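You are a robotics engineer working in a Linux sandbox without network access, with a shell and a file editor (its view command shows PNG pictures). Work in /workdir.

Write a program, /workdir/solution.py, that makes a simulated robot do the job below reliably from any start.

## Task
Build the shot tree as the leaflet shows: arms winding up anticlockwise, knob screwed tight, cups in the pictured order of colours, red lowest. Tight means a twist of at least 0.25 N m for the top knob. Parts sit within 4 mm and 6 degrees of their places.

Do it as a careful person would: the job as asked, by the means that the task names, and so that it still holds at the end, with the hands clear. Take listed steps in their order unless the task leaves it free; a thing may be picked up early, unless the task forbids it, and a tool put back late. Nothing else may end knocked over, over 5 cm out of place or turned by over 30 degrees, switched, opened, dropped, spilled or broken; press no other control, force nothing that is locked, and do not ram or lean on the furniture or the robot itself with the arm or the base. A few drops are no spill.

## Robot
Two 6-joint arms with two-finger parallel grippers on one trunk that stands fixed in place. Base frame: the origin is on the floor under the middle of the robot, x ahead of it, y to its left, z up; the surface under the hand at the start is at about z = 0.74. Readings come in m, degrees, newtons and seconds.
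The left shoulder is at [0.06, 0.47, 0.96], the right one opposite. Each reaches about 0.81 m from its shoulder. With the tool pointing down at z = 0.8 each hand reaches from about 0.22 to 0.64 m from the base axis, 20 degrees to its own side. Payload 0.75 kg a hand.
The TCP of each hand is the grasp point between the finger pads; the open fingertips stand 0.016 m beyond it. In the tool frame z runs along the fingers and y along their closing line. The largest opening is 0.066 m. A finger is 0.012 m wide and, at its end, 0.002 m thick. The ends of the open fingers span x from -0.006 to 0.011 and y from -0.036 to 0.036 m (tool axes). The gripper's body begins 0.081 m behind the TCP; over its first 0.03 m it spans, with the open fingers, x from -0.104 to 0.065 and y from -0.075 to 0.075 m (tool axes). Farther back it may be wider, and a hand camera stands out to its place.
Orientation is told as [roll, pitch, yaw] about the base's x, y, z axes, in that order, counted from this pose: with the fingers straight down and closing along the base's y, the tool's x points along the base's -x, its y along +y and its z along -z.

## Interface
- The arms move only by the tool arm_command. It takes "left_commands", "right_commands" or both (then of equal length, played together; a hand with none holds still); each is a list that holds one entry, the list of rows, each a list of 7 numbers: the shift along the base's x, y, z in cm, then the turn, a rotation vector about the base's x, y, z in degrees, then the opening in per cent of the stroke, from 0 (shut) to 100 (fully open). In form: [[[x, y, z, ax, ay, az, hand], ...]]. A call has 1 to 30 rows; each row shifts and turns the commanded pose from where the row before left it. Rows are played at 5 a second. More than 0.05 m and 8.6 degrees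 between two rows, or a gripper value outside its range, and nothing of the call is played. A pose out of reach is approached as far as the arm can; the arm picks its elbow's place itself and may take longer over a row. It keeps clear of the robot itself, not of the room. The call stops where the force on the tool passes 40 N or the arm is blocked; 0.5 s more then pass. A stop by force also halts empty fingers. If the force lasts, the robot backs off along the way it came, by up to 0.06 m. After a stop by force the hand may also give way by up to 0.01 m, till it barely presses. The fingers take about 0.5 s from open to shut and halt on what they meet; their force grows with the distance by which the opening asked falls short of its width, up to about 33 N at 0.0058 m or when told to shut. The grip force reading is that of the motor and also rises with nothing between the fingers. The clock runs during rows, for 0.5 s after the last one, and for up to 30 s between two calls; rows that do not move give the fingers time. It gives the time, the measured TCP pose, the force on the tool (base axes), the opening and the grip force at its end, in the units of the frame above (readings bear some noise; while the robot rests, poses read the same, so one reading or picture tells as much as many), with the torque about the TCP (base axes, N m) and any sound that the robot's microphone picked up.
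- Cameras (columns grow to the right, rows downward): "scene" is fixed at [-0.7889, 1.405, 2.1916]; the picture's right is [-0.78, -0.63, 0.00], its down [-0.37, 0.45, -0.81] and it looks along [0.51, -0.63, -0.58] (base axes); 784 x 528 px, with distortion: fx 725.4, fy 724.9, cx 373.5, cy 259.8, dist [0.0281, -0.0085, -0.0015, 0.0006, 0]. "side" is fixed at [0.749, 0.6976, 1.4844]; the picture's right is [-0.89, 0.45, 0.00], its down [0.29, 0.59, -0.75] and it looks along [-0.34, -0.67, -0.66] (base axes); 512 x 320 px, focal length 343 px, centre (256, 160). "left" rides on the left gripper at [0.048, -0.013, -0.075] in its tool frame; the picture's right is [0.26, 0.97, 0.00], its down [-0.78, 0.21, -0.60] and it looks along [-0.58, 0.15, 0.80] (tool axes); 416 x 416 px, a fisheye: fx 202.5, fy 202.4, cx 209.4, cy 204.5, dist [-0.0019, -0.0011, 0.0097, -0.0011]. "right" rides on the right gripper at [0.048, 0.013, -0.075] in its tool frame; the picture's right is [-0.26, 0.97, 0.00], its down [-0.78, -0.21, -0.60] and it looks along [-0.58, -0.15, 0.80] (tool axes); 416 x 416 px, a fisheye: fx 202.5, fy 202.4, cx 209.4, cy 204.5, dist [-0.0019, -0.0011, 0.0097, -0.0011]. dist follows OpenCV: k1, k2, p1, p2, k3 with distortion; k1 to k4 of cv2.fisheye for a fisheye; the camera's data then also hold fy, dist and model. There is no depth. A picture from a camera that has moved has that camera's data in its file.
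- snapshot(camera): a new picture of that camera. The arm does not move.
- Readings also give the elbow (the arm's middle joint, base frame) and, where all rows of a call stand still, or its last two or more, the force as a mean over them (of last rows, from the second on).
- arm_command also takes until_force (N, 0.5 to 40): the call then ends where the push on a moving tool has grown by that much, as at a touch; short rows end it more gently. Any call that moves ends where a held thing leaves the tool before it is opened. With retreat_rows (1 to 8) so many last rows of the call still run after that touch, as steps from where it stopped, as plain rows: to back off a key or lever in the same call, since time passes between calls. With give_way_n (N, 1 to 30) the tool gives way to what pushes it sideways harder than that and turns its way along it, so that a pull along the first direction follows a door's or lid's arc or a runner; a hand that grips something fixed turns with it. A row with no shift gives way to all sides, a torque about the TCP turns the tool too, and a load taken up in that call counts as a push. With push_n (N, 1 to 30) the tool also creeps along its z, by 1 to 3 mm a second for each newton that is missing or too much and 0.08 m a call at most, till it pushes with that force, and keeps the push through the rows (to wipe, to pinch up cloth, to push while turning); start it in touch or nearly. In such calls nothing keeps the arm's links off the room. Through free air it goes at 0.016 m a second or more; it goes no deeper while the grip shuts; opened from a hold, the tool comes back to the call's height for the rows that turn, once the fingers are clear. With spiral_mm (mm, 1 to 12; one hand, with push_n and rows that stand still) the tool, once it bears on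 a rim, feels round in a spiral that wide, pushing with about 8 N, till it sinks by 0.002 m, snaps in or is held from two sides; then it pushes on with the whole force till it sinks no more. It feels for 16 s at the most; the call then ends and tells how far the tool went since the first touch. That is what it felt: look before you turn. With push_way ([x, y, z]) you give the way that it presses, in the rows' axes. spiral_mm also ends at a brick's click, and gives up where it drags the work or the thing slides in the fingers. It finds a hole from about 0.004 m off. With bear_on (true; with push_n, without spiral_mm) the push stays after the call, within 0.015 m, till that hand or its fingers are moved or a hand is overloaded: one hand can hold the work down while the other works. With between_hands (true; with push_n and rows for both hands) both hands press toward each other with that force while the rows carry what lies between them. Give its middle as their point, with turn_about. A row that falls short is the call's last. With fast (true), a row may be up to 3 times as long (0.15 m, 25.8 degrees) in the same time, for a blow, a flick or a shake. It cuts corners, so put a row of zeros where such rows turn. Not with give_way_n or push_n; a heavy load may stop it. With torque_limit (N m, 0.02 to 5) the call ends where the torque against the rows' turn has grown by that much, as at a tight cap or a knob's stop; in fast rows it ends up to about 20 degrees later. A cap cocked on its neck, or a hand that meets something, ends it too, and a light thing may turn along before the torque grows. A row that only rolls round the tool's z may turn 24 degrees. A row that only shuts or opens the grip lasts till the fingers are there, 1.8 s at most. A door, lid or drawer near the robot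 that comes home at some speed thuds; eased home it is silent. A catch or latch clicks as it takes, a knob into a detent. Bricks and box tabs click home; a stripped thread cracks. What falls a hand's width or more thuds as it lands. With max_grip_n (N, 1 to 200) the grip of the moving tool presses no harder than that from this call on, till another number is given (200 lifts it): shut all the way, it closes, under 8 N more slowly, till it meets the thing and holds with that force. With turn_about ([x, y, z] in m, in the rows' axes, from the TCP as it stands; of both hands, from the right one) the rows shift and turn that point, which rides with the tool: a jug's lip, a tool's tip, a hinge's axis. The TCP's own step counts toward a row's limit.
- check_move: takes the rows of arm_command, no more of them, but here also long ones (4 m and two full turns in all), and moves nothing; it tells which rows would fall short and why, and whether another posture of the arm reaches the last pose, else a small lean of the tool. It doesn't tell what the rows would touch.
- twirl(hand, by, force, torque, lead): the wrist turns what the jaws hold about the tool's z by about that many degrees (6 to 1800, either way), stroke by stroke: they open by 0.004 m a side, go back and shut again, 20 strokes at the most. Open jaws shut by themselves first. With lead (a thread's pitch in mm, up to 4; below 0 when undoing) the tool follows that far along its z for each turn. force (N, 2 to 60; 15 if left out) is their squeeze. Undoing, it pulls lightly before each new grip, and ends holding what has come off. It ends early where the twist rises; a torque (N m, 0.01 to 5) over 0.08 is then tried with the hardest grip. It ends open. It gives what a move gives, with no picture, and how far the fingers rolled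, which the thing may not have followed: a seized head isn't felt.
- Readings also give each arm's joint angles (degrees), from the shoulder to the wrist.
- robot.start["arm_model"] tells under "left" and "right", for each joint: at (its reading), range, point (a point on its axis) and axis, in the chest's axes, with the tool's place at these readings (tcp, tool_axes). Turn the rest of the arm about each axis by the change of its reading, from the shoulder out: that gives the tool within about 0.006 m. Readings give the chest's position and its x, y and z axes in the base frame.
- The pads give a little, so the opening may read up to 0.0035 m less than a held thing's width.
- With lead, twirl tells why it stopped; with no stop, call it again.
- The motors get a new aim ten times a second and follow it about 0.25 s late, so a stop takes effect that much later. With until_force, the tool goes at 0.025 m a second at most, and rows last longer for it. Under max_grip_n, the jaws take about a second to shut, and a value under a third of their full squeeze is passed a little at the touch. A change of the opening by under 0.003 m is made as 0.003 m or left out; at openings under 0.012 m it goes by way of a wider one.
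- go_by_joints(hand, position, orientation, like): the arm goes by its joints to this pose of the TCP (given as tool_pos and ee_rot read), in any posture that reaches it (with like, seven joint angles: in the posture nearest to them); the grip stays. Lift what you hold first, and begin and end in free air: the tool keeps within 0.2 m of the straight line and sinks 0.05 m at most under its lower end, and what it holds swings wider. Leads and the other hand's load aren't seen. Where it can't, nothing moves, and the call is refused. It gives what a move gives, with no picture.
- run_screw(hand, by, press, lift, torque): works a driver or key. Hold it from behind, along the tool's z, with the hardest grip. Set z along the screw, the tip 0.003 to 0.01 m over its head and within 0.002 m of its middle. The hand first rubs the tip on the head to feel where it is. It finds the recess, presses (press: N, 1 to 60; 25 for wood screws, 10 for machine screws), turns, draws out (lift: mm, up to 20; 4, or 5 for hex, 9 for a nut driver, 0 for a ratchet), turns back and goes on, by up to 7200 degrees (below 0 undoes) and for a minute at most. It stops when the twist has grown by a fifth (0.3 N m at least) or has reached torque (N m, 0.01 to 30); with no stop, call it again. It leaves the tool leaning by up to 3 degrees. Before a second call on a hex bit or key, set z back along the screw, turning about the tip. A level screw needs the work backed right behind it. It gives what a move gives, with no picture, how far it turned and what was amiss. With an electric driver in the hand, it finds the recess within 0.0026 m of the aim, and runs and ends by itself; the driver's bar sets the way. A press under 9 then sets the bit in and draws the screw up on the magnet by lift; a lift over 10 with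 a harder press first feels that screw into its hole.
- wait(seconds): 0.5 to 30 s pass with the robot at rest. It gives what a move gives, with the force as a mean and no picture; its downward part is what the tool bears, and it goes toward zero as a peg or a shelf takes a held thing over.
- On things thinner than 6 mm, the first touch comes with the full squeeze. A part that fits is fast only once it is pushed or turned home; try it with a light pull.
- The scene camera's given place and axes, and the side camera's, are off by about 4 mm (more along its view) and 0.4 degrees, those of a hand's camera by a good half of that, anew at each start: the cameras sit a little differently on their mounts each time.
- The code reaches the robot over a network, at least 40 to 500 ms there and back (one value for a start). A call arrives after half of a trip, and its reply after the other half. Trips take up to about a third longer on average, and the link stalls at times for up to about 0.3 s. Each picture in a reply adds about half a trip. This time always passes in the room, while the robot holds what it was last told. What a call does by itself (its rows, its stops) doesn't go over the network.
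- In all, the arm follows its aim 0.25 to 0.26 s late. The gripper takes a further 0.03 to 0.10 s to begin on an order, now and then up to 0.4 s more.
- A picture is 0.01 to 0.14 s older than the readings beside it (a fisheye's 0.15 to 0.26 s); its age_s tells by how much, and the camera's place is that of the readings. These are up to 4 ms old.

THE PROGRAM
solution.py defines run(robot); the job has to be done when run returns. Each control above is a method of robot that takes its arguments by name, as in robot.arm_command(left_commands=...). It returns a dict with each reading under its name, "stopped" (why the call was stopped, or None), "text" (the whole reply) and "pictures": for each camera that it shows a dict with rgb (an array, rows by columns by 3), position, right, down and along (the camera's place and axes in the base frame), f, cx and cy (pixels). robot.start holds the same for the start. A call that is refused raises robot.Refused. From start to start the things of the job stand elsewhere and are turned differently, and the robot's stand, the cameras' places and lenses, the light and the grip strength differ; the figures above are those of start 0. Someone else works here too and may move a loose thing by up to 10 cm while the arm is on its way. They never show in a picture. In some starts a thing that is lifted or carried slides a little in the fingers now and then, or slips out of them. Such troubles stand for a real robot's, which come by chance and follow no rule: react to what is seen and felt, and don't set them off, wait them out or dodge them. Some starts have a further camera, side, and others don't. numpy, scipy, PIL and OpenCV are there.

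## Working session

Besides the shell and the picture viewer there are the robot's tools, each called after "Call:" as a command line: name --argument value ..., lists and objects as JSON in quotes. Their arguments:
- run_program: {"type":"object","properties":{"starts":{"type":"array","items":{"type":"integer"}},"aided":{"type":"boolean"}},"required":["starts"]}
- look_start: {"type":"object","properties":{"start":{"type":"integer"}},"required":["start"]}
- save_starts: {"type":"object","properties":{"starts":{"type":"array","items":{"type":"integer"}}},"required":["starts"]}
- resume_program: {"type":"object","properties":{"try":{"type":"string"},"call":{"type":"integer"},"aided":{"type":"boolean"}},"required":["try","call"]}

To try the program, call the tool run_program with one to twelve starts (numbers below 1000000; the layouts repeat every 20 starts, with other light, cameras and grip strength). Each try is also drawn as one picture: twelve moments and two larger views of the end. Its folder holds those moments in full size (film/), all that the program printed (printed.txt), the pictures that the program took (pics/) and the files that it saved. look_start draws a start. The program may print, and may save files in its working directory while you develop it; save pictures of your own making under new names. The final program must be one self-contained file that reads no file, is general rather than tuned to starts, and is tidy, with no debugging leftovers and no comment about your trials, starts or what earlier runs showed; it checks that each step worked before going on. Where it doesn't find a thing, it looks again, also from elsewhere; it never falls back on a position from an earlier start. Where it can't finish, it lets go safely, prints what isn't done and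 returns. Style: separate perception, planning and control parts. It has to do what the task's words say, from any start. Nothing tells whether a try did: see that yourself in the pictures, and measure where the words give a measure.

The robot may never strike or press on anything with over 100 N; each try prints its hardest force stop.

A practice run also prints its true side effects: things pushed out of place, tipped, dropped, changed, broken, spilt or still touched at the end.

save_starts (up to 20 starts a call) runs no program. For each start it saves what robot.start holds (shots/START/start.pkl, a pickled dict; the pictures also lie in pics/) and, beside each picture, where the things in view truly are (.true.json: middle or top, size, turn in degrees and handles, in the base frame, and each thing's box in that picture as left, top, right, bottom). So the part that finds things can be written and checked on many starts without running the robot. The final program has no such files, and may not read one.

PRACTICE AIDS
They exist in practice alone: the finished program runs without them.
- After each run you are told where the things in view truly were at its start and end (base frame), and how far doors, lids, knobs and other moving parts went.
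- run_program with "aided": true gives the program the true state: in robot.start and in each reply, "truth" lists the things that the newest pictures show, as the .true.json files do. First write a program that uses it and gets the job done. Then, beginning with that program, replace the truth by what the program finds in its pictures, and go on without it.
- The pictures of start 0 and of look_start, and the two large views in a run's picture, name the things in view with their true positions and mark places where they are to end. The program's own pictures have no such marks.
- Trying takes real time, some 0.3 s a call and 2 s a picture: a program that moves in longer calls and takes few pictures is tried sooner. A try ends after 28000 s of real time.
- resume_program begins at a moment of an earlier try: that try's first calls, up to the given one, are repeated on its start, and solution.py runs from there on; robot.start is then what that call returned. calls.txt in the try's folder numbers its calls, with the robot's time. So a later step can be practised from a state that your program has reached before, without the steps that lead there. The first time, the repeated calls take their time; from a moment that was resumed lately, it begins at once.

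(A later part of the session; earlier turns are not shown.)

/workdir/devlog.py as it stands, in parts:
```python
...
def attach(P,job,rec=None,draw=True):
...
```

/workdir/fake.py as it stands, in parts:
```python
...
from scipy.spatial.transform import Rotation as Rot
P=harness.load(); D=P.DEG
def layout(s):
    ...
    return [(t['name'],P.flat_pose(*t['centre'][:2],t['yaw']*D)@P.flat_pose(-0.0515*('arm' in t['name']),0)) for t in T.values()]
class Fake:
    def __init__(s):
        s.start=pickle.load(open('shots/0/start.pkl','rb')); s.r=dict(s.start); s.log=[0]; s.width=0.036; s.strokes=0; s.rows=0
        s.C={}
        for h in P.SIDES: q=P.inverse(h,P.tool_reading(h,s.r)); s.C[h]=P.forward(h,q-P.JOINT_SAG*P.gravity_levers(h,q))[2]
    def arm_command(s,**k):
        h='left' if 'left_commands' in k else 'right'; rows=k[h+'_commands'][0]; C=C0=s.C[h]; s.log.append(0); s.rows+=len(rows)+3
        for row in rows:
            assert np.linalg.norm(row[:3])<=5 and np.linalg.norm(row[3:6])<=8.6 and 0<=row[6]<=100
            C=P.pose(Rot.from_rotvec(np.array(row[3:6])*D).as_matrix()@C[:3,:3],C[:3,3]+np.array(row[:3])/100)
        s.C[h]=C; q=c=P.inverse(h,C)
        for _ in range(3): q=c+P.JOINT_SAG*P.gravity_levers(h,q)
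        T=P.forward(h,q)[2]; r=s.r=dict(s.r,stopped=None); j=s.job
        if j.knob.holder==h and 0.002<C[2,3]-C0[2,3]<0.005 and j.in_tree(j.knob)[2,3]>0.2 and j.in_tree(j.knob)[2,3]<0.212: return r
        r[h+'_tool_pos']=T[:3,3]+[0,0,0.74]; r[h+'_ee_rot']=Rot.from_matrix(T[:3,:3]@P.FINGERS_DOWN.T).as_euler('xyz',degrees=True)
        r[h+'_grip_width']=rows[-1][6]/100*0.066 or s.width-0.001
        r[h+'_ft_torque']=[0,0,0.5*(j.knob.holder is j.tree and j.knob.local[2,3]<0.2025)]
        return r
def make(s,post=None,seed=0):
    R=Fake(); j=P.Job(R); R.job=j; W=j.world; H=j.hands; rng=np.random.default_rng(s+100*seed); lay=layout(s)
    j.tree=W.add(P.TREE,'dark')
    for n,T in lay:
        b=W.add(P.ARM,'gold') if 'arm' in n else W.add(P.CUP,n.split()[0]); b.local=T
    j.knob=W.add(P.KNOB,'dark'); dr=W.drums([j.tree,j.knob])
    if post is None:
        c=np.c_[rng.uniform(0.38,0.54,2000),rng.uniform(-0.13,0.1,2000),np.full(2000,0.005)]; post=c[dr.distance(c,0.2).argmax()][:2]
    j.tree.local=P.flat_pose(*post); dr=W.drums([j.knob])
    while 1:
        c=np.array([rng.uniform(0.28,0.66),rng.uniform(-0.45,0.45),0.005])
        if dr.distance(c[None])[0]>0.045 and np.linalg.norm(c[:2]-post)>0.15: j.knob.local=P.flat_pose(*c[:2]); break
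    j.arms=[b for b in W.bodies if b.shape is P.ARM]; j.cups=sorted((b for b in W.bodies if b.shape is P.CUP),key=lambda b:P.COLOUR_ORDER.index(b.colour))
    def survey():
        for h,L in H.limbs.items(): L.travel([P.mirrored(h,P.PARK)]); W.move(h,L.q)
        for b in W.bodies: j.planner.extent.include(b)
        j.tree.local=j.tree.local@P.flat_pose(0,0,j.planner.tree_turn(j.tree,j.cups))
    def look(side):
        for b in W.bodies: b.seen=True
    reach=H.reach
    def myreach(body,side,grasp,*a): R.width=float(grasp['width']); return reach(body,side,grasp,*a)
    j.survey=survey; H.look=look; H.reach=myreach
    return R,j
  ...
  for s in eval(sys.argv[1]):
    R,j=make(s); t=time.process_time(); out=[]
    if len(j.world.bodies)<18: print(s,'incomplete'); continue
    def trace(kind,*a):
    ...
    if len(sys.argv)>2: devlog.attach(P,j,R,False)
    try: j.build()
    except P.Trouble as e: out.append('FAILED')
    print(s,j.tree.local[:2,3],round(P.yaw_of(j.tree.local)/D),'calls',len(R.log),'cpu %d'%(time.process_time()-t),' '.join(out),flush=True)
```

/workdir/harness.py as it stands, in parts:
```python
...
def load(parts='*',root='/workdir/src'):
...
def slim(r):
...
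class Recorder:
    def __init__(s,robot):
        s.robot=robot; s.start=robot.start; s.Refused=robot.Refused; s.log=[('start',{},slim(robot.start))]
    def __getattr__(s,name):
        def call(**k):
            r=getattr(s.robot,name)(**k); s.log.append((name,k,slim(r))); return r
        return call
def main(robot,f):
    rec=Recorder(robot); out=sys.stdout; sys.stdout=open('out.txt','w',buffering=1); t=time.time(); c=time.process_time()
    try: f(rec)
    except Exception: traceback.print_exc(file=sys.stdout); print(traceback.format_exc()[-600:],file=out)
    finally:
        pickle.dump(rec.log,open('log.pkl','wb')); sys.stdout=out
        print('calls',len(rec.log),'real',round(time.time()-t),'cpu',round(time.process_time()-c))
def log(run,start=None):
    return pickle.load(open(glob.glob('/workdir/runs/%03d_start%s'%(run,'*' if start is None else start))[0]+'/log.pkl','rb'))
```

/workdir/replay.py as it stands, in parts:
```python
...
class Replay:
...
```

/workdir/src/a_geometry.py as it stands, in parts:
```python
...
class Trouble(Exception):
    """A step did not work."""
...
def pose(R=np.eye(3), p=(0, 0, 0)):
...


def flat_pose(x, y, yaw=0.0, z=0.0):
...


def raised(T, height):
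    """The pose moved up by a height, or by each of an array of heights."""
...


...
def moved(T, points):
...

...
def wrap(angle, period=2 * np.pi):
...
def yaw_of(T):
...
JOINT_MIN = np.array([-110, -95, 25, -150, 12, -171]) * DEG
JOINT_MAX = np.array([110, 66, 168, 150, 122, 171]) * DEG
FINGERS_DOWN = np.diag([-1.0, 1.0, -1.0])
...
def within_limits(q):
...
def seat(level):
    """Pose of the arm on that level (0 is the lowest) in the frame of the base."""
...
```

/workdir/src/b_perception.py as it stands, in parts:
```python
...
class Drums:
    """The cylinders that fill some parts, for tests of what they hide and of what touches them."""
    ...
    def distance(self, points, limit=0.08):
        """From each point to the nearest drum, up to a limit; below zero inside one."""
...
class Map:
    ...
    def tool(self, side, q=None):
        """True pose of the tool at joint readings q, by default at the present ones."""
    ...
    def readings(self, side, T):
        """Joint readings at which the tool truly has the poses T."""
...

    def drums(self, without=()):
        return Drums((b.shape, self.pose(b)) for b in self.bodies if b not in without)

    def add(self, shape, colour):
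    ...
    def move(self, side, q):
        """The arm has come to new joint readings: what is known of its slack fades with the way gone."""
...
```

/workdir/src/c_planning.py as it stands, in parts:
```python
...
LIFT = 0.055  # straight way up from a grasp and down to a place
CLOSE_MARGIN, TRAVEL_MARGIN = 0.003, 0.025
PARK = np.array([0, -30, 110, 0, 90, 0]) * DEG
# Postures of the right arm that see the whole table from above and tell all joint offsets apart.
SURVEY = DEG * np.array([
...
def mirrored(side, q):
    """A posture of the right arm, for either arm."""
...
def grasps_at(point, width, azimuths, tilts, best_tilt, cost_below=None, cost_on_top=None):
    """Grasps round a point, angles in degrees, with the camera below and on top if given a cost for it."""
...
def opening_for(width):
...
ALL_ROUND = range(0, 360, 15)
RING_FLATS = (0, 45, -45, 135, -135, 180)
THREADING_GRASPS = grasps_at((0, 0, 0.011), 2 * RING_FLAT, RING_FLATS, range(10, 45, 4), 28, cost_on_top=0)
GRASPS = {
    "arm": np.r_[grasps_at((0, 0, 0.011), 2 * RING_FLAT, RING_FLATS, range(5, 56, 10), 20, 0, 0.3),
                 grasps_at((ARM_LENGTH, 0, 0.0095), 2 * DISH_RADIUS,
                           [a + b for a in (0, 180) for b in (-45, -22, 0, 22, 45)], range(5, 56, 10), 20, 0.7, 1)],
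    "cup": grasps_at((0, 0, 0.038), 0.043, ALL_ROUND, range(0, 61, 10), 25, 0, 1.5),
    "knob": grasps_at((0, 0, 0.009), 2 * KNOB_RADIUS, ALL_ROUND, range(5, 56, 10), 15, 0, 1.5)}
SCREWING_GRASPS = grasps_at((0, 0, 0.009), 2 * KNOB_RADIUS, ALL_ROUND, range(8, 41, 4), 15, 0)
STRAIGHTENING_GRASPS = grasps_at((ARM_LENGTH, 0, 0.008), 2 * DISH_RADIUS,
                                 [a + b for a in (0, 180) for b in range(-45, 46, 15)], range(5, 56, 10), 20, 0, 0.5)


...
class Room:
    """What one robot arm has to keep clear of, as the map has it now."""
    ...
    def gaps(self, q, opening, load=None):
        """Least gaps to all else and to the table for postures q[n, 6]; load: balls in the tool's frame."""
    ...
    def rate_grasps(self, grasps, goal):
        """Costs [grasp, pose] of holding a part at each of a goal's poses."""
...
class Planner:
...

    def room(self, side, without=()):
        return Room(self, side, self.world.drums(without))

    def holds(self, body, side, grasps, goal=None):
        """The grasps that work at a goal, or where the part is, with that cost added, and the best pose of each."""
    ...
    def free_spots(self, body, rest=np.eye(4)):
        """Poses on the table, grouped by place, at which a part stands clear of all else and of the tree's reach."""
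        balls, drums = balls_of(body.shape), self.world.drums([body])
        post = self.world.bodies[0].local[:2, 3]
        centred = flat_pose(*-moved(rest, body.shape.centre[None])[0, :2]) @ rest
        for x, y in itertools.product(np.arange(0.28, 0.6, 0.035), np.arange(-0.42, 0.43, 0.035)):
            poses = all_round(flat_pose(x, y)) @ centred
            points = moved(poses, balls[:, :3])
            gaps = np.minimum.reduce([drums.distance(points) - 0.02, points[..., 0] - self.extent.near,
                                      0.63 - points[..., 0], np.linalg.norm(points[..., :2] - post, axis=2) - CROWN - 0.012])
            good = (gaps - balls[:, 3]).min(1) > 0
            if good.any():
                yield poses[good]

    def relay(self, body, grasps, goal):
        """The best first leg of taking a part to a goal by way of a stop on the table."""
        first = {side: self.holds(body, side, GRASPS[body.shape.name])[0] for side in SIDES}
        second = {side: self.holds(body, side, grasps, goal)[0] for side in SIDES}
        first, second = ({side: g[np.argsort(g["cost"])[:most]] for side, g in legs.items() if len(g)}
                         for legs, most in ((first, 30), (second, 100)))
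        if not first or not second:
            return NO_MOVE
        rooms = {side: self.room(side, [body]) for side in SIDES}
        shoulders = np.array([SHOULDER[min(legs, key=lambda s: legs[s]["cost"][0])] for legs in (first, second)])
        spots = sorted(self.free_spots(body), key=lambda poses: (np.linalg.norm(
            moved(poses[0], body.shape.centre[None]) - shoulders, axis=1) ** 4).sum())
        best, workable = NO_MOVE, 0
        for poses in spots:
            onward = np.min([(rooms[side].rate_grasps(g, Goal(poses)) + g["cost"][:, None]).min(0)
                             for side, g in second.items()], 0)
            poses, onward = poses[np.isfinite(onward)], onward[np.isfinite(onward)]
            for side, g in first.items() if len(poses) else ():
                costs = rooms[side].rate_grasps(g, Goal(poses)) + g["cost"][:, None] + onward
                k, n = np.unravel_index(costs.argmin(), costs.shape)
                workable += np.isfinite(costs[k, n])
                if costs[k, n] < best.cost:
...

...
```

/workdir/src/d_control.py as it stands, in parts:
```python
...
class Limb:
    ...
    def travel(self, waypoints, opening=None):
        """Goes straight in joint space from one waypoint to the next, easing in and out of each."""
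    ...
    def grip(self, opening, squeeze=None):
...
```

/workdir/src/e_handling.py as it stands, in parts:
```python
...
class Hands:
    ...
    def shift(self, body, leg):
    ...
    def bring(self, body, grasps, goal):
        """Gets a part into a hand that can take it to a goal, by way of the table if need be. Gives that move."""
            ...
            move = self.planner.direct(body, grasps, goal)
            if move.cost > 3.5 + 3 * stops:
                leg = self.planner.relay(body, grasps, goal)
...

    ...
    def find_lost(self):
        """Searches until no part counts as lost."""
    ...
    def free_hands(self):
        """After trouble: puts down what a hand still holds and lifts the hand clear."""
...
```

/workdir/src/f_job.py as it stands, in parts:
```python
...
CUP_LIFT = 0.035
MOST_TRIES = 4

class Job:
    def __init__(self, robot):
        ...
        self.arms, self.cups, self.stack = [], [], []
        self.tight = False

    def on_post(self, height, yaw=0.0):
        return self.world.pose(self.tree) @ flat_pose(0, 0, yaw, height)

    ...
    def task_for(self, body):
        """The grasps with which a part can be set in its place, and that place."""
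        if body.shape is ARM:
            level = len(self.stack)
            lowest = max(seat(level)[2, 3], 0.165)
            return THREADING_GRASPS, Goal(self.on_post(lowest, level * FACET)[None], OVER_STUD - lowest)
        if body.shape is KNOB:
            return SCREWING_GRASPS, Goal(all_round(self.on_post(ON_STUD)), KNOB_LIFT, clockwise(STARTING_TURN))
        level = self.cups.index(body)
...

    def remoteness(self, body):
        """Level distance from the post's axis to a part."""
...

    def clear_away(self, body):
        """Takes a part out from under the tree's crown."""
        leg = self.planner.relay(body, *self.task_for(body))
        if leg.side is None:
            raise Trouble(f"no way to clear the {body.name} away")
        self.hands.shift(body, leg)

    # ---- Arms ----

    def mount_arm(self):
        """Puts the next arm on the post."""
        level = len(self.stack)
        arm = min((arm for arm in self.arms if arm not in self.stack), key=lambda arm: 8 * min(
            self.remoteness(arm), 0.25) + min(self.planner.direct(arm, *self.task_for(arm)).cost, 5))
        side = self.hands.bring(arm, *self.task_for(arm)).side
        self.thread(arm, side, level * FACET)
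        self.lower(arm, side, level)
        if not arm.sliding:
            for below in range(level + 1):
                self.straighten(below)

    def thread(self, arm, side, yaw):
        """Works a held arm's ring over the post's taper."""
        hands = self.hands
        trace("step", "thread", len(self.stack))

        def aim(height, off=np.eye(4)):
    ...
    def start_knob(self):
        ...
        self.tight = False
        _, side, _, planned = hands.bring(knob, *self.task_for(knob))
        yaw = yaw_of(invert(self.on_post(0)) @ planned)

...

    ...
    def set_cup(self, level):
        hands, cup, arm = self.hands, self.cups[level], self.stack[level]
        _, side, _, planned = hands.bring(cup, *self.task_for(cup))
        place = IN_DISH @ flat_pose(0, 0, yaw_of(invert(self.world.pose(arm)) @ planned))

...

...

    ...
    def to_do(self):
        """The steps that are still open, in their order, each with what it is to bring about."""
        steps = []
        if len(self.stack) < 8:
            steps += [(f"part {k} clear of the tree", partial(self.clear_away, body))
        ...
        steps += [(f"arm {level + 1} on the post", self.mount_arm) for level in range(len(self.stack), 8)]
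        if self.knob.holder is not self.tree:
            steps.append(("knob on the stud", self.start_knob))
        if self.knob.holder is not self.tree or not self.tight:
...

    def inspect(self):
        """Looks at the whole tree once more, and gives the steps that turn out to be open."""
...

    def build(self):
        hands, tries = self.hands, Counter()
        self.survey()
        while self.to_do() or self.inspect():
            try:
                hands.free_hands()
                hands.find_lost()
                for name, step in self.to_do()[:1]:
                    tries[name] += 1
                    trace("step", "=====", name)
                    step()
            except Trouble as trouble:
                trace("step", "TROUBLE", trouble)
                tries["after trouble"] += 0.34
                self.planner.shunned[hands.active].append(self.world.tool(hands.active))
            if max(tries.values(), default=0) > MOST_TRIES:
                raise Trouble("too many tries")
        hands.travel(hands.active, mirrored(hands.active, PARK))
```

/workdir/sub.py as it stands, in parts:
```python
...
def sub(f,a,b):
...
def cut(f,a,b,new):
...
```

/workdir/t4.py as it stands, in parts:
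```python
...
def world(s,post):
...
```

```bash
cd /workdir; cat sub.py; cat > e1.py <<'EOF'
from sub import *
sub(C,'''GRASPS = {
    "arm": np.r_[grasps_at((0, 0, 0.011), 2 * RING_FLAT, RING_FLATS, range(5, 56, 10), 20, 0, 0.3),
                 grasps_at((ARM_LENGTH, 0, 0.0095), 2 * DISH_RADIUS,
                           [a + b for a in (0, 180) for b in (-45, -22, 0, 22, 45)], range(5, 56, 10), 20, 0.7, 1)],
''','''TILTS = (5, 15, 25, 33, 40, 47, 54, 60)
GRASPS = {
    "arm": np.r_[grasps_at((0, 0, 0.011), 2 * RING_FLAT, RING_FLATS, TILTS, 20, 0, 0.3),
                 grasps_at((0, 0, 0.0165), 2 * RING_FLAT, (90, -90), TILTS, 20, 1.2, 1.5),
                 grasps_at((ARM_LENGTH, 0, 0.0095), 2 * DISH_RADIUS, ROUND_DISH, TILTS, 20, 0.7, 1)],
''')
sub(C,'''RING_FLATS = (0, 45, -45, 135, -135, 180)
''','''RING_FLATS = (0, 45, -45, 135, -135, 180)
ROUND_DISH = [azimuth for azimuth in ALL_ROUND if abs(wrap(azimuth, 180)) <= 60]
''')
sub(C,'''STRAIGHTENING_GRASPS = grasps_at((ARM_LENGTH, 0, 0.008), 2 * DISH_RADIUS,
                                 [a + b for a in (0, 180) for b in range(-45, 46, 15)], range(5, 56, 10), 20, 0, 0.5)
''','''STRAIGHTENING_GRASPS = grasps_at((ARM_LENGTH, 0, 0.008), 2 * DISH_RADIUS,
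                                 [a for a in ROUND_DISH if abs(wrap(a, 180)) <= 45], TILTS, 20, 0, 0.5)
''')
sub(C,'''range(5, 56, 10), 15, 0, 1.5)}''','''TILTS, 15, 0, 1.5)}''')
sub(C,'''    def room(self, side, without=()):
        return Room(self, side, self.world.drums(without))
''','''    def room(self, side, without=(), extra=()):
        return Room(self, side, Drums([*self.world.placed(without), *extra]))

    def finished_tree(self):
        """The shapes and poses that the tree will be made of."""
        T = self.world.bodies[0].local
        return [(TREE, T)] + [(shape, T @ seat(level) @ offset)
                              for level in range(8) for shape, offset in ((ARM, np.eye(4)), (CUP, IN_DISH))]

    def access(self, body, without=(), extra=()):
        """The easiest way to take hold of a part, were some others gone and some extra shapes there."""
        grasps, T, best = GRASPS[body.shape.name], self.world.pose(body), NO_MOVE
        for side in SIDES:
            costs = grasps["cost"] + self.room(side, [body, *without], extra).rate_grasps(grasps, Goal(T[None]))[:, 0]
            if costs.min() < best.cost:
                best = Move(costs.min(), side, grasps[costs.argmin()], T)
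        return best

    def shut_in(self, body):
        """Whether the finished tree would leave the hands no easy way to a part."""
        return self.access(body, self.world.bodies, self.finished_tree()).cost > EASY

    def blockers(self, body):
        """The loose parts that keep the hands from a part."""
        loose = [other for other in self.world.loose() if other is not body]
        cost, side, grasp, T = self.access(body, loose)
        if side is None or self.access(body).cost < cost + EASY:
            return []
        return [other for other in loose if Room(self, side, Drums([(other.shape, other.local)])).rate_grasps(
            grasp[None], Goal(T[None]))[0, 0] > cost + 0.5]
''')
sub(C,'''CLOSE_MARGIN, TRAVEL_MARGIN = 0.003, 0.025
''','''CLOSE_MARGIN, TRAVEL_MARGIN = 0.003, 0.025
EASY = 3.5  # the highest cost of a move that is made without looking for a way round
''')
sub(C,'''        rooms = {side: self.room(side, [body]) for side in SIDES}
''','''        rooms = {side: self.room(side, [body], self.finished_tree()) for side in SIDES}
''')
sub(B,'''    def drums(self, without=()):
        return Drums((b.shape, self.pose(b)) for b in self.bodies if b not in without)
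''','''    def placed(self, without=()):
        return [(body.shape, self.pose(body)) for body in self.bodies if body not in without]

    def drums(self, without=()):
        return Drums(self.placed(without))

    def loose(self):
        """The parts that lie on the table."""
        return [body for body in self.bodies if body.holder is None and body.shape is not TREE]
''')
sub(E,"if move.cost > 3.5 + 3 * stops:","if move.cost > EASY * (1 + stops):")
cut(F,'''    def clear_away(self, body):''','''    # ---- Arms ----''','''    def clear_away(self, body):
        """Takes a part to a place on the table where it is out of the way and easy to get at."""
        self.cleared[body] += 1
        leg = self.planner.relay(body, *self.task_for(body))
        if leg.side is None:
            raise Trouble(f"no way to clear the {body.name} away")
        self.hands.shift(body, leg)

    def uncover(self, body):
        for blocker in self.planner.blockers(body):
            if self.cleared[blocker] < 3:
                self.clear_away(blocker)

    def make_room(self):
        """Clears away the parts that the tree would grow into or shut in."""
        for body in self.world.loose():
            too_near = body.shape is not ARM and self.remoteness(body) < CROWN
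            if self.cleared[body] < 3 and (too_near or self.planner.shut_in(body)):
                self.uncover(body)
                self.clear_away(body)

    def fetch(self, body):
        self.uncover(body)
        return self.hands.bring(body, *self.task_for(body))

''')
sub(F,'''        level = len(self.stack)
        arm = min((arm for arm in self.arms if arm not in self.stack), key=lambda arm: 8 * min(
            self.remoteness(arm), 0.25) + min(self.planner.direct(arm, *self.task_for(arm)).cost, 5))
        side = self.hands.bring(arm, *self.task_for(arm)).side
''','''        def effort(arm):
            direct, access = self.planner.direct(arm, *self.task_for(arm)), self.planner.access(arm)
            return min(direct.cost, 4 + access.cost) + 8 * min(self.remoteness(arm), 0.25)

        self.make_room()
        level = len(self.stack)
        arm = min((arm for arm in self.arms if arm not in self.stack), key=effort)
        side = self.fetch(arm).side
''')
sub(F,"hands.bring(knob, *self.task_for(knob))","self.fetch(knob)")
sub(F,"hands.bring(cup, *self.task_for(cup))","self.fetch(cup)")
sub(F,'''        self.tight = False

    def on_post''','''        self.tight = False
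        self.cleared = Counter()

    def on_post''')
cut(F,'''        steps = []
        if len(self.stack) < 8:''','''        if self.knob.holder is not self.tree:
            steps.append(("knob on''','''        steps = [(f"arm {level + 1} on the post", self.mount_arm) for level in range(len(self.stack), 8)]
''')
s=open(F).read(); s=s[:s.index('    def build(self):')]+'''    def build(self):
        hands, before, in_vain = self.hands, np.inf, 0
        self.survey()
        for _ in range(MOST_STEPS):
            steps = self.to_do() or self.inspect()
            before, in_vain = len(steps), 0 if len(steps) < before else in_vain + 1
            if not steps or in_vain >= MOST_TRIES:
                break
            try:
                hands.free_hands()
                hands.find_lost()
                for name, step in self.to_do()[:1]:
                    trace("step", "=====", name)
                    step()
            except Trouble as trouble:
                trace("step", "TROUBLE", trouble)
                print("Setback:", trouble)
                self.planner.shunned[hands.active].append(self.world.tool(hands.active))


def run(robot):
    job = Job(robot)
    trace("job", job)
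    try:
        job.build()
    except (Trouble, robot.Refused) as trouble:
        print("Stopping:", trouble)
    job.hands.withdraw()
    undone = [name for name, _ in job.to_do()] if job.knob else ["the whole tree"]
    print("Not done: " + ", ".join(undone) if undone else "The shot tree is built.")
'''
open(F,'w').write(s)
sub(F,"MOST_TRIES = 4","MOST_STEPS, MOST_TRIES = 70, 8")
s=open(E).read()+'''
    def withdraw(self):
        """Leaves both hands empty and parked, as far as that can be done."""
        limb = self.limbs[self.active]
        for _ in range(3):
            try:
                self.free_hands()
                return self.travel(self.active, mirrored(self.active, PARK))
            except (Trouble, self.robot.Refused) as trouble:
                print("While withdrawing:", trouble)
        limb.grip(opening_for(limb.width))
'''
open(E,'w').write(s)
# fake: real post and knob places
sub('fake.py','''    if post is None:
        c=np.c_[rng.uniform(0.38,0.54,2000),rng.uniform(-0.13,0.1,2000),np.full(2000,0.005)]; post=c[dr.distance(c,0.2).argmax()][:2]
''','''    if post is None:
        c=np.array([(0.465,-0.01,0.005),(0.415,-0.06,0.005),(0.465,-0.11,0.005),(0.515,-0.11,0.005),(0.465,-0.06,0.005),(0.415,-0.01,0.005)]); post=KNOWN[s][0] if s in KNOWN else c[dr.distance(c,0.2).argmax()][:2]
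''')
sub('fake.py','''    j.arms=[b''','''    if s in KNOWN and not seed: j.knob.local=P.flat_pose(*KNOWN[s][1])
    if seed: j.tree.local=P.flat_pose(*rng.normal(0,0.005,2))@j.tree.local@P.flat_pose(0,0,rng.normal(0,0.02))
    if seed:
        for h in P.SIDES: W.calibration[h][0]=rng.normal(0,2*D,6)
    j.arms=[b''')
sub('fake.py','''class Fake:''','''KNOWN={4:((.415,-.06),(.489,-.197)),6:((.465,-.01),(.336,-.091)),7:((.465,-.11),(.323,-.182)),8:((.465,-.01),(.334,-.06)),9:((.415,-.06),(.439,.156)),10:((.465,-.01),(.306,-.076)),11:((.515,-.11),(.702,-.223)),12:((.465,-.11),(.33,-.135)),13:((.465,-.01),(.335,.203)),14:((.465,-.01),(.307,.025))}
class Fake:
    class Refused(Exception): pass''')
sub('fake.py',"R,j=make(s); t=","R,j=make(s%20,seed=s//20); t=")
sub('fake.py','''    try: j.build()
    except P.Trouble as e: out.append('FAILED')
''','''    j.build(); j.hands.withdraw()
    if j.to_do(): out.append('FAILED')
''')
sub('fake.py',"P=harness.load(); D=P.DEG","P=harness.load(); D=P.DEG; P.print=lambda *a:None")
EOF
python e1.py; (timeout 550 python fake.py "range(0,10)" > f0.txt 2>&1 &) ; timeout 550 python fake.py "range(10,20)" > f1.txt 2>&1; sleep 25; cat f0.txt f1.txt | cut -c1-420
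```

```text
A,B,C,Dd,E,F=['/workdir/src/'+n+'.py' for n in ('a_geometry','b_perception','c_planning','d_control','e_handling','f_job')]
def sub(f,a,b):
    s=open(f).read(); assert s.count(a)==1,(f,a,s.count(a)); open(f,'w').write(s.replace(a,b))
def cut(f,a,b,new):
    "replace from the start of a up to (not including) b"
    s=open(f).read(); assert s.count(a)==1,(f,a,s.count(a)); i=s.index(a); j=s.index(b,i+1) if b else len(s); open(f,'w').write(s[:i]+new+s[j:])
0 [ 0.47 -0.01] 90 calls 317 cpu 12 armL0.5 armR0.5 armL0.6 armR0.5 armR0.5 armL3.6 armR2.6 armL0.6 knoL0.5 arc100 knoR0.9 redR1.2 oraL0.0 yelR0.0 greL0.0 teaR0.0 bluL0.0 > bluR0.0 purR0.6 pinL0.0
1 [ 0.47 -0.01] 90 calls 332 cpu 14 armR1.9 > armL0.5 armR0.8 armR0.5 armR0.5 armL0.5 armR0.5 armR0.5 armL0.0 > armL0.9 knoR0.2 arc100 knoR0.9 redR1.2 oraL1.3 yelR0.0 greL0.0 teaR0.0 bluL0.0 > bluR0.0 purR0.6 pinL0.0
2 [ 0.41 -0.01] 180 calls 331 cpu 18 armL2.0 > armR0.5 armR0.5 armL0.5 armL0.5 armL0.5 armL1.0 armL0.5 armL0.2 > armL0.6 knoR0.0 arc100 knoR0.1 redR0.0 oraL0.0 yelR0.0 greL0.0 > greR3.8 teaR0.0 bluL0.0 purR0.5 pinL0.0
3 [ 0.41 -0.01] 180 calls 329 cpu 16 armR0.5 armR0.5 armR0.5 armL0.5 armL0.8 armL0.5 armR0.2 > armR0.5 armL1.3 > armL0.6 knoR0.0 arc100 knoR0.1 redR0.0 oraL0.0 yelR0.0 greL0.0 > greR3.8 teaR0.0 bluL0.0 purR0.5 pinL0.0
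4 [ 0.41 -0.06] 90 calls 331 cpu 15 armR0.0 > armL0.5 armR0.5 armL0.8 armR0.5 armR0.5 armR0.5 armR1.2 armL0.0 > armL0.7 knoR0.7 arc100 knoR0.0 redR0.0 oraL0.0 yelR0.0 greL0.1 teaR0.0 bluL0.7 > bluR0.0 purR0.0 pinL0.0
5 [ 0.47 -0.06] 90 calls 344 cpu 19 armR1.3 > armR0.5 armR0.5 armR0.5 armR0.5 armR0.6 armL0.0 > armL0.9 armL0.0 > armL1.1 armL1.8 > armL1.0 knoR0.0 arc100 knoR0.1 redR0.4 oraL0.0 yelR0.0 greL0.4 teaR0.0 bluL0.0 > bluR0.0 purR0.1 pinL0.4
6 [ 0.47 -0.01] 90 calls 303 cpu 13 armL0.5 armL0.6 armL0.6 armR0.5 armL0.5 armR1.0 armR1.2 armR1.0 > armR0.6 knoR0.2 arc100 knoR0.9 redR1.2 oraL0.0 yelR0.0 greL0.0 teaR0.0 bluR0.5 purR0.6 pinL0.0
7 [ 0.47 -0.11] 135 calls 343 cpu 15 armR0.4 > armR0.5 armR0.5 armR0.5 armR0.5 armR1.2 armL1.1 armL0.0 > armR0.5 armL0.8 > armR0.6 knoR0.1 arc100 knoR0.0 redR0.0 oraL0.0 yelR0.0 greL0.0 > greR0.0 teaR0.0 bluL0.1 > bluR0.0 purR0.1 pinL0.0
8 [ 0.47 -0.01] 90 calls 341 cpu 16 armL0.5 armR0.5 armR0.5 armL0.6 armL0.5 armL0.0 > armR0.9 armR1.9 > armR0.5 armR1.9 > armR0.6 knoR0.2 arc100 knoR0.9 redR1.2 oraL0.0 yelR0.0 greL0.0 teaR0.0 bluL0.0 > bluR0.0 purR0.6 pinL0.0
9 [ 0.41 -0.06] 90 calls 347 cpu 16 purR0.0 > armR1.0 > armR0.5 armR0.5 armR0.6 armL0.5 armR0.6 armR0.7 armL0.0 > armL0.5 armL4.6 > armL0.7 knoL0.5 arc100 knoR0.0 redR0.0 oraL0.0 yelR0.0 greL0.1 teaR0.0 bluL0.0 > bluR0.0 purR0.0 pinL0.0
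10 [ 0.47 -0.01] 90 calls 338 cpu 15 armR3.6 > armL0.5 armL0.5 armR0.5 armR0.5 armR0.5 armR2.5 armL0.0 > armL0.6 armL0.7 > armR0.6 knoR0.2 arc100 knoR0.9 redR2.6 oraL0.0 yelR0.0 greL0.0 teaR0.0 bluL0.0 > bluR0.0 purR0.6 pinL0.0
11 [ 0.52 -0.11] 135 calls 90 cpu 11 
  !!no way to clear the arm away!! 
  !!no way to clear the arm away!! 
  !!no way to clear the arm away!! armR0.5 armR0.5 armR0.5 armR0.5 armR0.5 armR0.5 armL0.0 > armR0.5 
  !!no way to take the arm to its place!! 
  !!no way to take the arm to its place!! 
  !!no way to take the arm to its place!! 
  !!no way to take the arm to its place!! 
  !!no way to take the arm to its place!! 
  !!no way to take the arm to its place!! 
  !!no way to take the arm to its place!! 
  !!no way to take the arm to its place!! FAILED
12 [ 0.47 -0.11] 135 calls 358 cpu 14 knoR0.0 > armR0.5 armR0.6 armR0.5 armR1.0 armR2.5 armL0.0 > armR0.7 armL0.0 > armR0.7 armL0.5 > armR0.9 knoR0.0 arc100 knoR0.0 redR0.0 oraL0.0 yelR0.0 greL0.0 > greR0.0 teaR0.0 bluL2.7 > bluR0.0 purR0.1 pinL0.0
13 [ 0.47 -0.01] 90 calls 346 cpu 16 armR1.1 > armL0.6 armR0.5 armR0.5 armR0.5 armL0.0 > armL0.5 armR1.6 armL0.1 > armL0.6 armL0.0 > armL0.6 knoL0.5 arc100 knoR0.9 redR1.2 oraL0.0 yelR0.0 greL0.0 teaR0.0 bluL0.0 > bluR0.0 purR0.6 pinL0.3
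14 [ 0.47 -0.01] 90 calls 320 cpu 15 armL0.5 armL0.5 armR0.5 armR0.5 armL0.5 armL0.5 armL1.7 armL0.3 > armL0.6 knoR0.2 arc100 knoR0.9 redR1.2 oraL0.0 yelR0.0 greL0.0 teaR0.0 bluL0.0 > bluR0.0 purR0.6 pinL0.0
15 [ 0.47 -0.01] 90 calls 338 cpu 16 armL0.5 armR0.5 armR0.5 armR0.5 armR0.5 armL0.5 armL0.0 > armL0.6 armL0.3 > armL0.6 knoR0.2 > knoR0.2 arc100 knoR0.9 redR1.2 oraL0.0 yelR0.0 greL0.0 teaR0.0 bluL0.0 > bluR0.0 purR0.6 pinL2.3
16 [ 0.47 -0.11] 135 calls 349 cpu 15 armR0.3 > armR0.5 armR0.5 armR0.5 armR0.9 armR1.0 armR0.5 armL0.0 > armR0.7 armL1.3 knoL0.0 > knoR0.0 arc100 knoR0.0 redR0.0 oraL0.0 yelR0.0 greL0.0 > greR0.0 teaR0.0 bluL0.6 > bluR0.0 purR0.1 pinL0.0
17 [ 0.47 -0.06] 90 calls 327 cpu 13 armR0.5 armR0.7 armR0.9 armL0.0 > armR0.6 armL0.8 armL1.4 armR0.7 > armR0.5 armL1.3 knoR0.0 arc100 knoR0.1 redR0.4 oraL0.0 yelR0.0 greL0.4 teaR0.0 bluR3.1 purR0.1 pinL0.4
18 [ 0.52 -0.11] 135 calls 364 cpu 15 armR0.5 armR0.5 armR0.5 armR0.5 armR0.5 armR0.0 > armR0.5 armL0.0 > armR0.5 armL1.0 > armR0.6 knoL0.2 > knoR0.0 arc100 knoR0.1 redR0.0 oraL0.1 yelR0.0 greL0.0 > greR0.0 teaR0.0 bluL0.0 > bluR0.6 purR1.6 pinL0.4
19 [ 0.47 -0.06] 90 calls 335 cpu 13 armR0.5 armR0.5 armR0.5 armR0.7 armL1.6 armL0.9 armL0.0 > armR0.5 armL0.7 > armR0.6 knoL1.2 arc100 knoR0.1 redR0.4 oraL0.0 yelR0.0 greL0.4 teaR0.0 bluL2.1 > bluR0.0 purR0.1 pinL0.4
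```

```bash
cd /workdir; cat > f6.py <<'EOF'
from fake import *
np.set_printoptions(precision=3,suppress=True,linewidth=150)
R,j=make(11); P.trace=lambda *a:None; j.survey(); pl=j.planner; W=j.world
b=min(j.arms,key=lambda a:np.linalg.norm(a.local[:2,3]-(0.661,-0.036)))
print(pl.access(b).cost,pl.access(b,W.loose()).cost,pl.access(b,W.bodies).cost)
g=P.GRASPS['arm']
for h in P.SIDES:
  room=pl.room(h,[b])
  for x in g:
    T=b.local@x['tool']; q=W.readings(h,P.raised(T,np.linspace(0,P.LIFT,4)))
    if P.within_limits(q).all():
        gp=room.gaps(q,P.opening_for(x['width'])); t=x['tool']
        print(h,'tilt %d %s az %d%s'%(round(np.arccos(-t[2,2])/D),'top' if t[2,0]>0 else 'below',round(np.arctan2(T[1,2],T[0,2])/D),' dish' if t[0,3]>0.05 else ''),(q[0]/D).round(),gp[0].min().round(3),gp[1].min().round(3),pl.room(h,W.bodies).gaps(q,P.opening_for(x['width']))[0].min().round(3))
EOF
python f6.py
```

```text
3.224102270232234 2.8625389275218582 2.8625389275218582
right tilt 40 top az 41 dish [ 26.  65.  49.  21.  28. 149.] 0.011 0.005 0.04
right tilt 47 below az 41 dish [ 25.  63.  55.  37.  19. -47.] 0.012 0.005 0.04
right tilt 47 top az 41 dish [ 25.  63.  57.  41.  18. 129.] -0.005 0.001 0.04
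right tilt 54 below az 41 dish [ 25.  63.  62.  77.  13. -87.] 0.012 0.005 0.04
right tilt 54 top az 41 dish [25. 63. 63. 84. 13. 87.] -0.011 -0.017 0.04
right tilt 60 below az 41 dish [  24.   63.   65.  116.   16. -125.] 0.01 0.004 0.04
right tilt 60 top az 41 dish [ 24.  63.  66. 119.  17.  51.] -0.01 -0.034 0.04
```

```bash
cd /workdir; python -c "
import pickle
s=pickle.load(open('shots/0/start.pkl','rb'))
m=s['arm_model']['right']
print(m if not isinstance(m,dict) else {k:(v if k!='joints' else [(j['at'],j['range']) for j in v]) for k,v in m.items()})
"; cat >> f6.py <<'EOF'
for x in W.loose(): print(x.name,x.local[:2,3],pl.shut_in(x),pl.blockers(x)) if pl.shut_in(x) else 0
print(pl.relay(b,*j.task_for(b)).cost)
gg,goal=j.task_for(b); print({h:len(pl.holds(b,h,gg,goal)[0]) for h in P.SIDES},{h:len(pl.holds(b,h,g)[0]) for h in P.SIDES})
EOF
python f6.py | tail -5
```

```text
{'at': [53.99, 26.88, 0.0, 63.04, 0.02, 90.81, 53.94], 'range': [[-175.0, 175.0], [-104.0, 70.0], [0.0, 0.0], [2.0, 178.0], [-175.0, 175.0], [-105.0, 126.0], [-175.0, 175.0]], 'point': [[0.06, -0.47, -0.0481], [0.06, -0.47, 0.0], [0.06, -0.47, 0.0], [0.171, -0.3173, 0.2406], [0.2886, -0.1555, 0.2409], [0.3474, -0.0746, 0.241], [0.3466, -0.0757, 0.1363]], 'axis': [[0.0, 0.0, 1.0], [-0.8089, 0.588, 0.0], [0.0, 0.0, 0.0], [-0.8089, 0.588, 0.0], [0.588, 0.8089, 0.0012], [-0.8089, 0.588, 0.0003], [-0.0079, -0.0103, -0.9999]], 'slides': [False, False, False, False, False, False, False], 'tcp': [0.3459, -0.0767, 0.0413], 'tool_axes': [[-1.0, 0.0, 0.0071], [-0.0001, 0.9999, -0.0103], [-0.0071, -0.0103, -0.9999]]}
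right tilt 60 below az 41 dish [  24.   63.   65.  116.   16. -125.] 0.01 0.004 0.04
right tilt 60 top az 41 dish [ 24.  63.  66. 119.  17.  51.] -0.01 -0.034 0.04
arm [ 0.661 -0.036] True []
inf
{'right': 18, 'left': 0} {'right': 4, 'left': 0}
```

```bash
cd /workdir; cat >> f6.py <<'EOF'
first=pl.holds(b,'right',g)[0]; second=pl.holds(b,'right',gg,goal)[0]
print([(round(np.arctan2(t[1,2],t[0,2])/D),round(np.arccos(-t[2,2])/D)) for t in second['tool']])
room=pl.room('right',[b],pl.finished_tree())
for poses in pl.free_spots(b):
    a=np.isfinite(room.rate_grasps(first,P.Goal(poses))).any(0); c=np.isfinite(room.rate_grasps(second,P.Goal(poses))).any(0)
    y=np.array([round(P.yaw_of(p)/D) for p in poses])
    if a.any() or c.any(): print(P.moved(poses[0],b.shape.centre[None])[0,:2],len(poses),y[a],y[c])
EOF
python f6.py | tail -42
```

```text
3.224102270232234 2.8625389275218582 2.8625389275218582
right tilt 40 top az 41 dish [ 26.  65.  49.  21.  28. 149.] 0.011 0.005 0.04
right tilt 47 below az 41 dish [ 25.  63.  55.  37.  19. -47.] 0.012 0.005 0.04
right tilt 47 top az 41 dish [ 25.  63.  57.  41.  18. 129.] -0.005 0.001 0.04
right tilt 54 below az 41 dish [ 25.  63.  62.  77.  13. -87.] 0.012 0.005 0.04
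right tilt 54 top az 41 dish [25. 63. 63. 84. 13. 87.] -0.011 -0.017 0.04
right tilt 60 below az 41 dish [  24.   63.   65.  116.   16. -125.] 0.01 0.004 0.04
right tilt 60 top az 41 dish [ 24.  63.  66. 119.  17.  51.] -0.01 -0.034 0.04
arm [ 0.661 -0.036] True []
inf
{'right': 18, 'left': 0} {'right': 4, 'left': 0}
[(-45, 10), (-45, 14), (-45, 18), (-45, 22), (-45, 26), (-45, 30), (-45, 34), (-45, 38), (-45, 42), (-135, 10), (-135, 14), (-135, 18), (-135, 22), (-135, 26), (-135, 30), (-135, 34), (-135, 38), (-135, 42)]
[0.35 0.14] 2 [] [120]
[0.385 0.035] 2 [-90] [90]
[0.42  0.035] 8 [-135 -120] [15 30 45 60]
[0.42 0.07] 6 [-120] [45 60]
[0.42  0.105] 2 [] [45]
[0.455 0.105] 8 [-105] [60]
[0.455 0.14 ] 7 [-90] [75]
```

```bash
cd /workdir; cat > r3.py <<'EOF'
import replay,harness,sys,numpy as np
P=harness.load(); D=P.DEG
for s in (24,26,27,28,29,30,31,32):
    R=replay.Replay(26,s); j=P.Job(R)
    try: j.survey()
    except replay.End as e: print(e)
    print(s,*[(j.world.calibration[h][0]/D).round(1) for h in P.SIDES],*[(j.world.calibration[h][1]/D).round(1)[1:5] for h in P.SIDES])
EOF
python r3.py
```

```text
24 [ 0.6 -0.   0.2 -3.4  1.6  3.2] [-0.7  0.4 -0.5  1.2 -0.3  0.7] [0.1 0.  5.7 3.6] [-0.1  0.6  0.1 -1.5]
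26 [-1.4 -0.1  0.5  3.3  1.   1.1] [ 0.4  0.1  0.2 -2.2  0.2  2.6] [ 0.2 -0.7 -3.1 -3.9] [-0.1 -0.3 -2.5 -1.1]
27 [ 0.5 -0.  -0.  -2.7 -0.5 -2. ] [-0.   0.3  0.  -0.7 -2.5 -3.5] [0.1 0.1 4.2 1.7] [-0.2 -0.2  0.2  0. ]
28 [-0.4 -0.1 -0.1  1.7  1.3  3.5] [ 0.3  0.2  0.2  0.5  1.5 -2.4] [ 0.1 -0.6  2.9 -1.1] [-0.3  0.   0.7 -2. ]
29 [-0.3 -0.   0.1 -0.4  1.5 -1.8] [ 0.1  0.6 -0.6 -1.  -0.1  0.8] [ 0.1 -0.8  2.3  0.5] [-0.4  1.1 -0.8 -3. ]
30 [ 0.6  0.1  0.  -0.7  0.   1.6] [ 0.9  0.   0.5 -0.9  1.4  1.3] [ 0.4 -0.6  0.2 -1.1] [-0.1 -1.  -0.4 -0.8]
31 [ 0.9  0.2 -0.3 -1.4 -1.   4.4] [ 0.4 -0.1  0.9  0.1 -0.9  1.3] [-0.  -0.4  2.6  0.3] [-0.1 -0.6  1.1 -1.8]
32 [ 1.2  0.1 -0.3 -3.9 -1.2 -2.3] [ 0.4  0.5 -0.1 -0.9 -2.6  0.2] [-0.1  0.6  1.9 -2.8] [-0.1  0.4 -3.6 -1.6]
```

```bash
cd /workdir; cat > e2.py <<'EOF'
from sub import *
sub(A,"[110, 66, 168","[110, 68, 168")
cut(C,'''    def relay(self, body, grasps, goal):''','''        first, second = ({side''','''    def relay(self, body, grasps, goal):
        """The best first leg of taking a part to a goal by way of a stop on the table, or else of two stops."""
        all_grasps = GRASPS[body.shape.name]
        first = {side: self.holds(body, side, all_grasps)[0] for side in SIDES}
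        second = {side: self.holds(body, side, grasps, goal)[0] for side in SIDES}
        leg = self.stopover(body, first, second)
        if leg.side is None:
            leg = self.stopover(body, first, {side: all_grasps for side in SIDES if len(second[side])})
            leg = leg._replace(cost=leg.cost + EASY)
        return leg

    def stopover(self, body, first, second):
        """The best move with one of the first grasps to a spot at which one of the second can take the part."""
''')
sub(C,"np.arange(-0.42, 0.43, 0.035)","np.arange(-0.49, 0.5, 0.035)")
sub('fake.py',"rng.normal(0,2*D,6)","rng.normal(0,[.8,.3,.3,2.5,1.5,2.5])*D")
EOF
python e2.py; (timeout 570 python fake.py "[11]+list(range(20,39))" > f0.txt 2>&1 &) ; timeout 570 python fake.py "range(39,60)" > f1.txt 2>&1; sleep 5; cat f0.txt f1.txt | grep -E -B1 "!!|FAILED|[3-9]\.[0-9] |^11|^31|^51" | cut -c1-420; wc -l f0.txt f1.txt
```

```text
11 [ 0.52 -0.11] 135 calls 333 cpu 15 armR2.7 > armR0.5 armR0.5 armR0.5 armR0.5 armR0.5 armR0.5 armR0.0 > armR0.5 armL0.0 > armR0.6 knoR1.6 arc100 knoR0.1 redR0.0 oraL0.1 yelR0.0 greL0.0 > greR0.0 teaR0.0 bluR0.9 purR1.6 pinL0.4
--
28 [ 0.47 -0.  ] 88 calls 336 cpu 15 armL0.5 armR0.5 armL0.5 armL0.6 armR0.5 armL0.1 > armL0.8 armR1.7 > armR0.5 armR1.9 > armR0.6 knoR0.3 arc100 knoR1.0 redR1.8 oraL0.0 yelR0.0 greL0.0 teaR0.0 bluL0.0 > bluR0.0 purR0.7 pinL0.0
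29 [ 0.41 -0.06] 91 calls 356 cpu 16 purR0.0 > armR0.9 > armR0.5 armR0.5 armR0.5 armR0.5 armL0.5 armR0.5 armL0.0 > armL0.5 armL3.5 > armL0.6 knoL1.3 arc100 knoR0.0 redR0.0 oraL0.0 yelR0.0 greL0.1 teaR0.0 bluL0.0 > bluR0.0 purR0.0 pinL0.0
30 [ 0.46 -0.01] 91 calls 349 cpu 16 armR3.0 > armL0.5 armL0.5 armR0.5 armR0.5 armR0.5 armL0.0 > armL0.5 armR0.0 > armR0.5 armL0.7 > armL0.8 knoR0.1 arc100 knoR0.9 redR1.5 oraL0.0 yelR0.0 greL0.0 teaR0.0 bluL0.0 > bluR0.0 purR0.6 pinL0.0
31 [ 0.52 -0.1 ] 136 calls 348 cpu 15 armR2.7 > armR0.5 armR0.5 armR0.5 armR0.5 armR0.5 armR0.5 armR0.0 > armR0.5 armL0.0 > armR0.6 knoL0.0 > knoR0.1 arc100 knoR0.2 redR0.0 oraL0.0 yelR0.0 greL0.0 > greR0.0 teaR0.0 bluR1.2 purR2.0 pinL0.4
--
36 [ 0.47 -0.12] 135 calls 351 cpu 14 armR0.1 > armR0.5 armR0.5 armR0.5 armR0.9 armR0.9 armR0.6 armL0.0 > armR0.7 armL2.2 knoL0.0 > knoR0.0 arc100 knoR0.0 redR0.0 oraL0.0 yelR0.0 greL0.0 > greR0.0 teaR0.0 bluL0.4 > bluR0.0 purR0.1 pinL0.0
37 [ 0.46 -0.05] 180 calls 320 cpu 12 armR0.5 armR0.5 armR1.0 armL0.8 armL3.2 armL0.8 armL0.7 armR0.7 > armR0.6 knoR0.0 arc100 knoR0.1 redR0.0 oraL0.4 yelR0.0 greL0.0 > greR0.0 teaR0.2 bluL0.0 purR0.1 pinL0.0
--
48 [ 0.47 -0.01] 89 calls 366 cpu 15 armL0.5 armR0.5 armR0.5 armL0.9 armL0.5 armL0.0 > armR0.7 armR1.8 > armR0.5 armR1.9 > armR0.6 knoR0.3 arc80 knoR0.5 redR1.3 oraL0.0 yelR0.0 greL0.0 teaR0.0 bluL0.0 > bluR0.0 purR0.9 pinL0.0
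49 [ 0.42 -0.06] 90 calls 350 cpu 16 purR0.0 > armR0.9 > armR0.5 armR0.5 armR0.5 armR0.5 armL0.5 armR1.7 armL0.0 > armL0.5 armL3.6 > armL0.7 knoL0.5 arc100 knoR0.0 redR0.0 oraL0.0 yelR0.0 greL0.1 teaR0.0 bluL0.0 > bluR0.0 purR0.0 pinL0.0
50 [ 0.47 -0.  ] 90 calls 350 cpu 17 armR3.1 > armL0.5 armL0.5 armR0.7 armR0.5 armR0.5 armL0.9 armL0.0 > armL0.5 armL0.7 > armR1.0 knoL0.4 arc100 knoL0.9 redR0.0 > redL0.0 oraL0.0 yelR0.0 greL0.0 teaR0.0 bluL0.0 > bluR0.0 purR0.7 pinL0.0
51 [ 0.52 -0.1 ] 132 calls 343 cpu 15 armR2.6 > armR0.5 armR0.5 armR0.5 armR0.5 armR0.5 armR0.5 armR0.0 > armR0.5 armL0.0 > armR0.6 knoL0.0 > knoR0.1 arc100 knoR0.2 redR0.0 oraL0.0 yelR0.0 greL0.0 > greR0.0 teaR0.0 bluR0.8 purR1.9 pinL0.4
--
56 [ 0.47 -0.11] 136 calls 353 cpu 14 bluL0.0 > armR0.1 > armR0.5 armR0.5 armR0.5 armR0.6 armR0.6 armR0.9 armL0.0 > armR0.6 armL1.2 knoL0.1 > knoR0.0 arc100 knoR0.0 redR0.0 oraL0.0 yelR0.0 greL0.0 > greR0.0 teaR0.0 bluR0.1 purR0.4 pinL0.0
57 [ 0.46 -0.05] -92 calls 327 cpu 12 armR0.5 armR0.5 armR0.5 armL0.9 armL0.8 armL1.6 armR0.7 > armR0.5 armL3.0 > armL0.9 knoR0.0 arc100 knoR0.1 redR0.0 oraL0.0 > oraR0.0 yelR0.4 greL0.0 teaR0.4 bluL0.0 purR0.0 pinL0.4
  20 f0.txt
  21 f1.txt
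  41 total
```

```bash
cd /workdir; df -h . | tail -1; free -m | head -2; du -sh runs/024_start0/* | sort -h | tail -5; cat > e3.py <<'EOF'
from sub import *
H='harness.py'
sub(H,'''s.log=[('start',{},slim(robot.start))]''','''s.log=[]; s.file=open('log.pkl','wb'); s.keep('start',{},robot.start)
    def keep(s,name,k,r): s.log.append(0); pickle.dump((name,k,slim(r)),s.file); s.file.flush(); s.time=r.get('time_s',getattr(s,'__dict__').get('time'))''')
sub(H,"s.log.append((name,k,slim(r))); return r","s.keep(name,k,r); return r")
sub(H,"pickle.dump(rec.log,open('log.pkl','wb')); sys.stdout=out","sys.stdout.close(); sys.stdout=out; print(''.join(l for l in open('out.txt') if l.startswith(('Setback','Stopping','Not done','The shot','While')))[-900:],end='')")
cut(H,"def log(run",None,'''def log(run,start=None):
    f=open(glob.glob('/workdir/runs/%03d_start%s'%(run,'*' if start is None else start))[0]+'/log.pkl','rb'); L=[]
    while f.peek(1): L.append(pickle.load(f))
    return L[0] if isinstance(L[0],list) else L
''')
EOF
python e3.py; cat > dev_main.py <<'EOF'
import os; os.environ['OMP_NUM_THREADS']=os.environ['OPENBLAS_NUM_THREADS']='1'
import sys; sys.path.insert(0,'/workdir')
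import harness, devlog, cv2
cv2.setNumThreads(1)
P=harness.load()
def job(robot):
    P.trace=lambda kind,j:devlog.attach(P,j,robot)
    P.run(robot)
def run(robot): harness.main(robot,job)
EOF
cp dev_main.py solution.py
```

```text
/dev/vda        252G  2.3G   79G   3% /
               total        used        free      shared  buff/cache   available
Mem:            3984         351        3459          13         396        3632
1.1M	runs/024_start0/film.png
2.3M	runs/024_start0/film
20M	runs/024_start0/ov
61M	runs/024_start0/pics
63M	runs/024_start0/log.pkl
```

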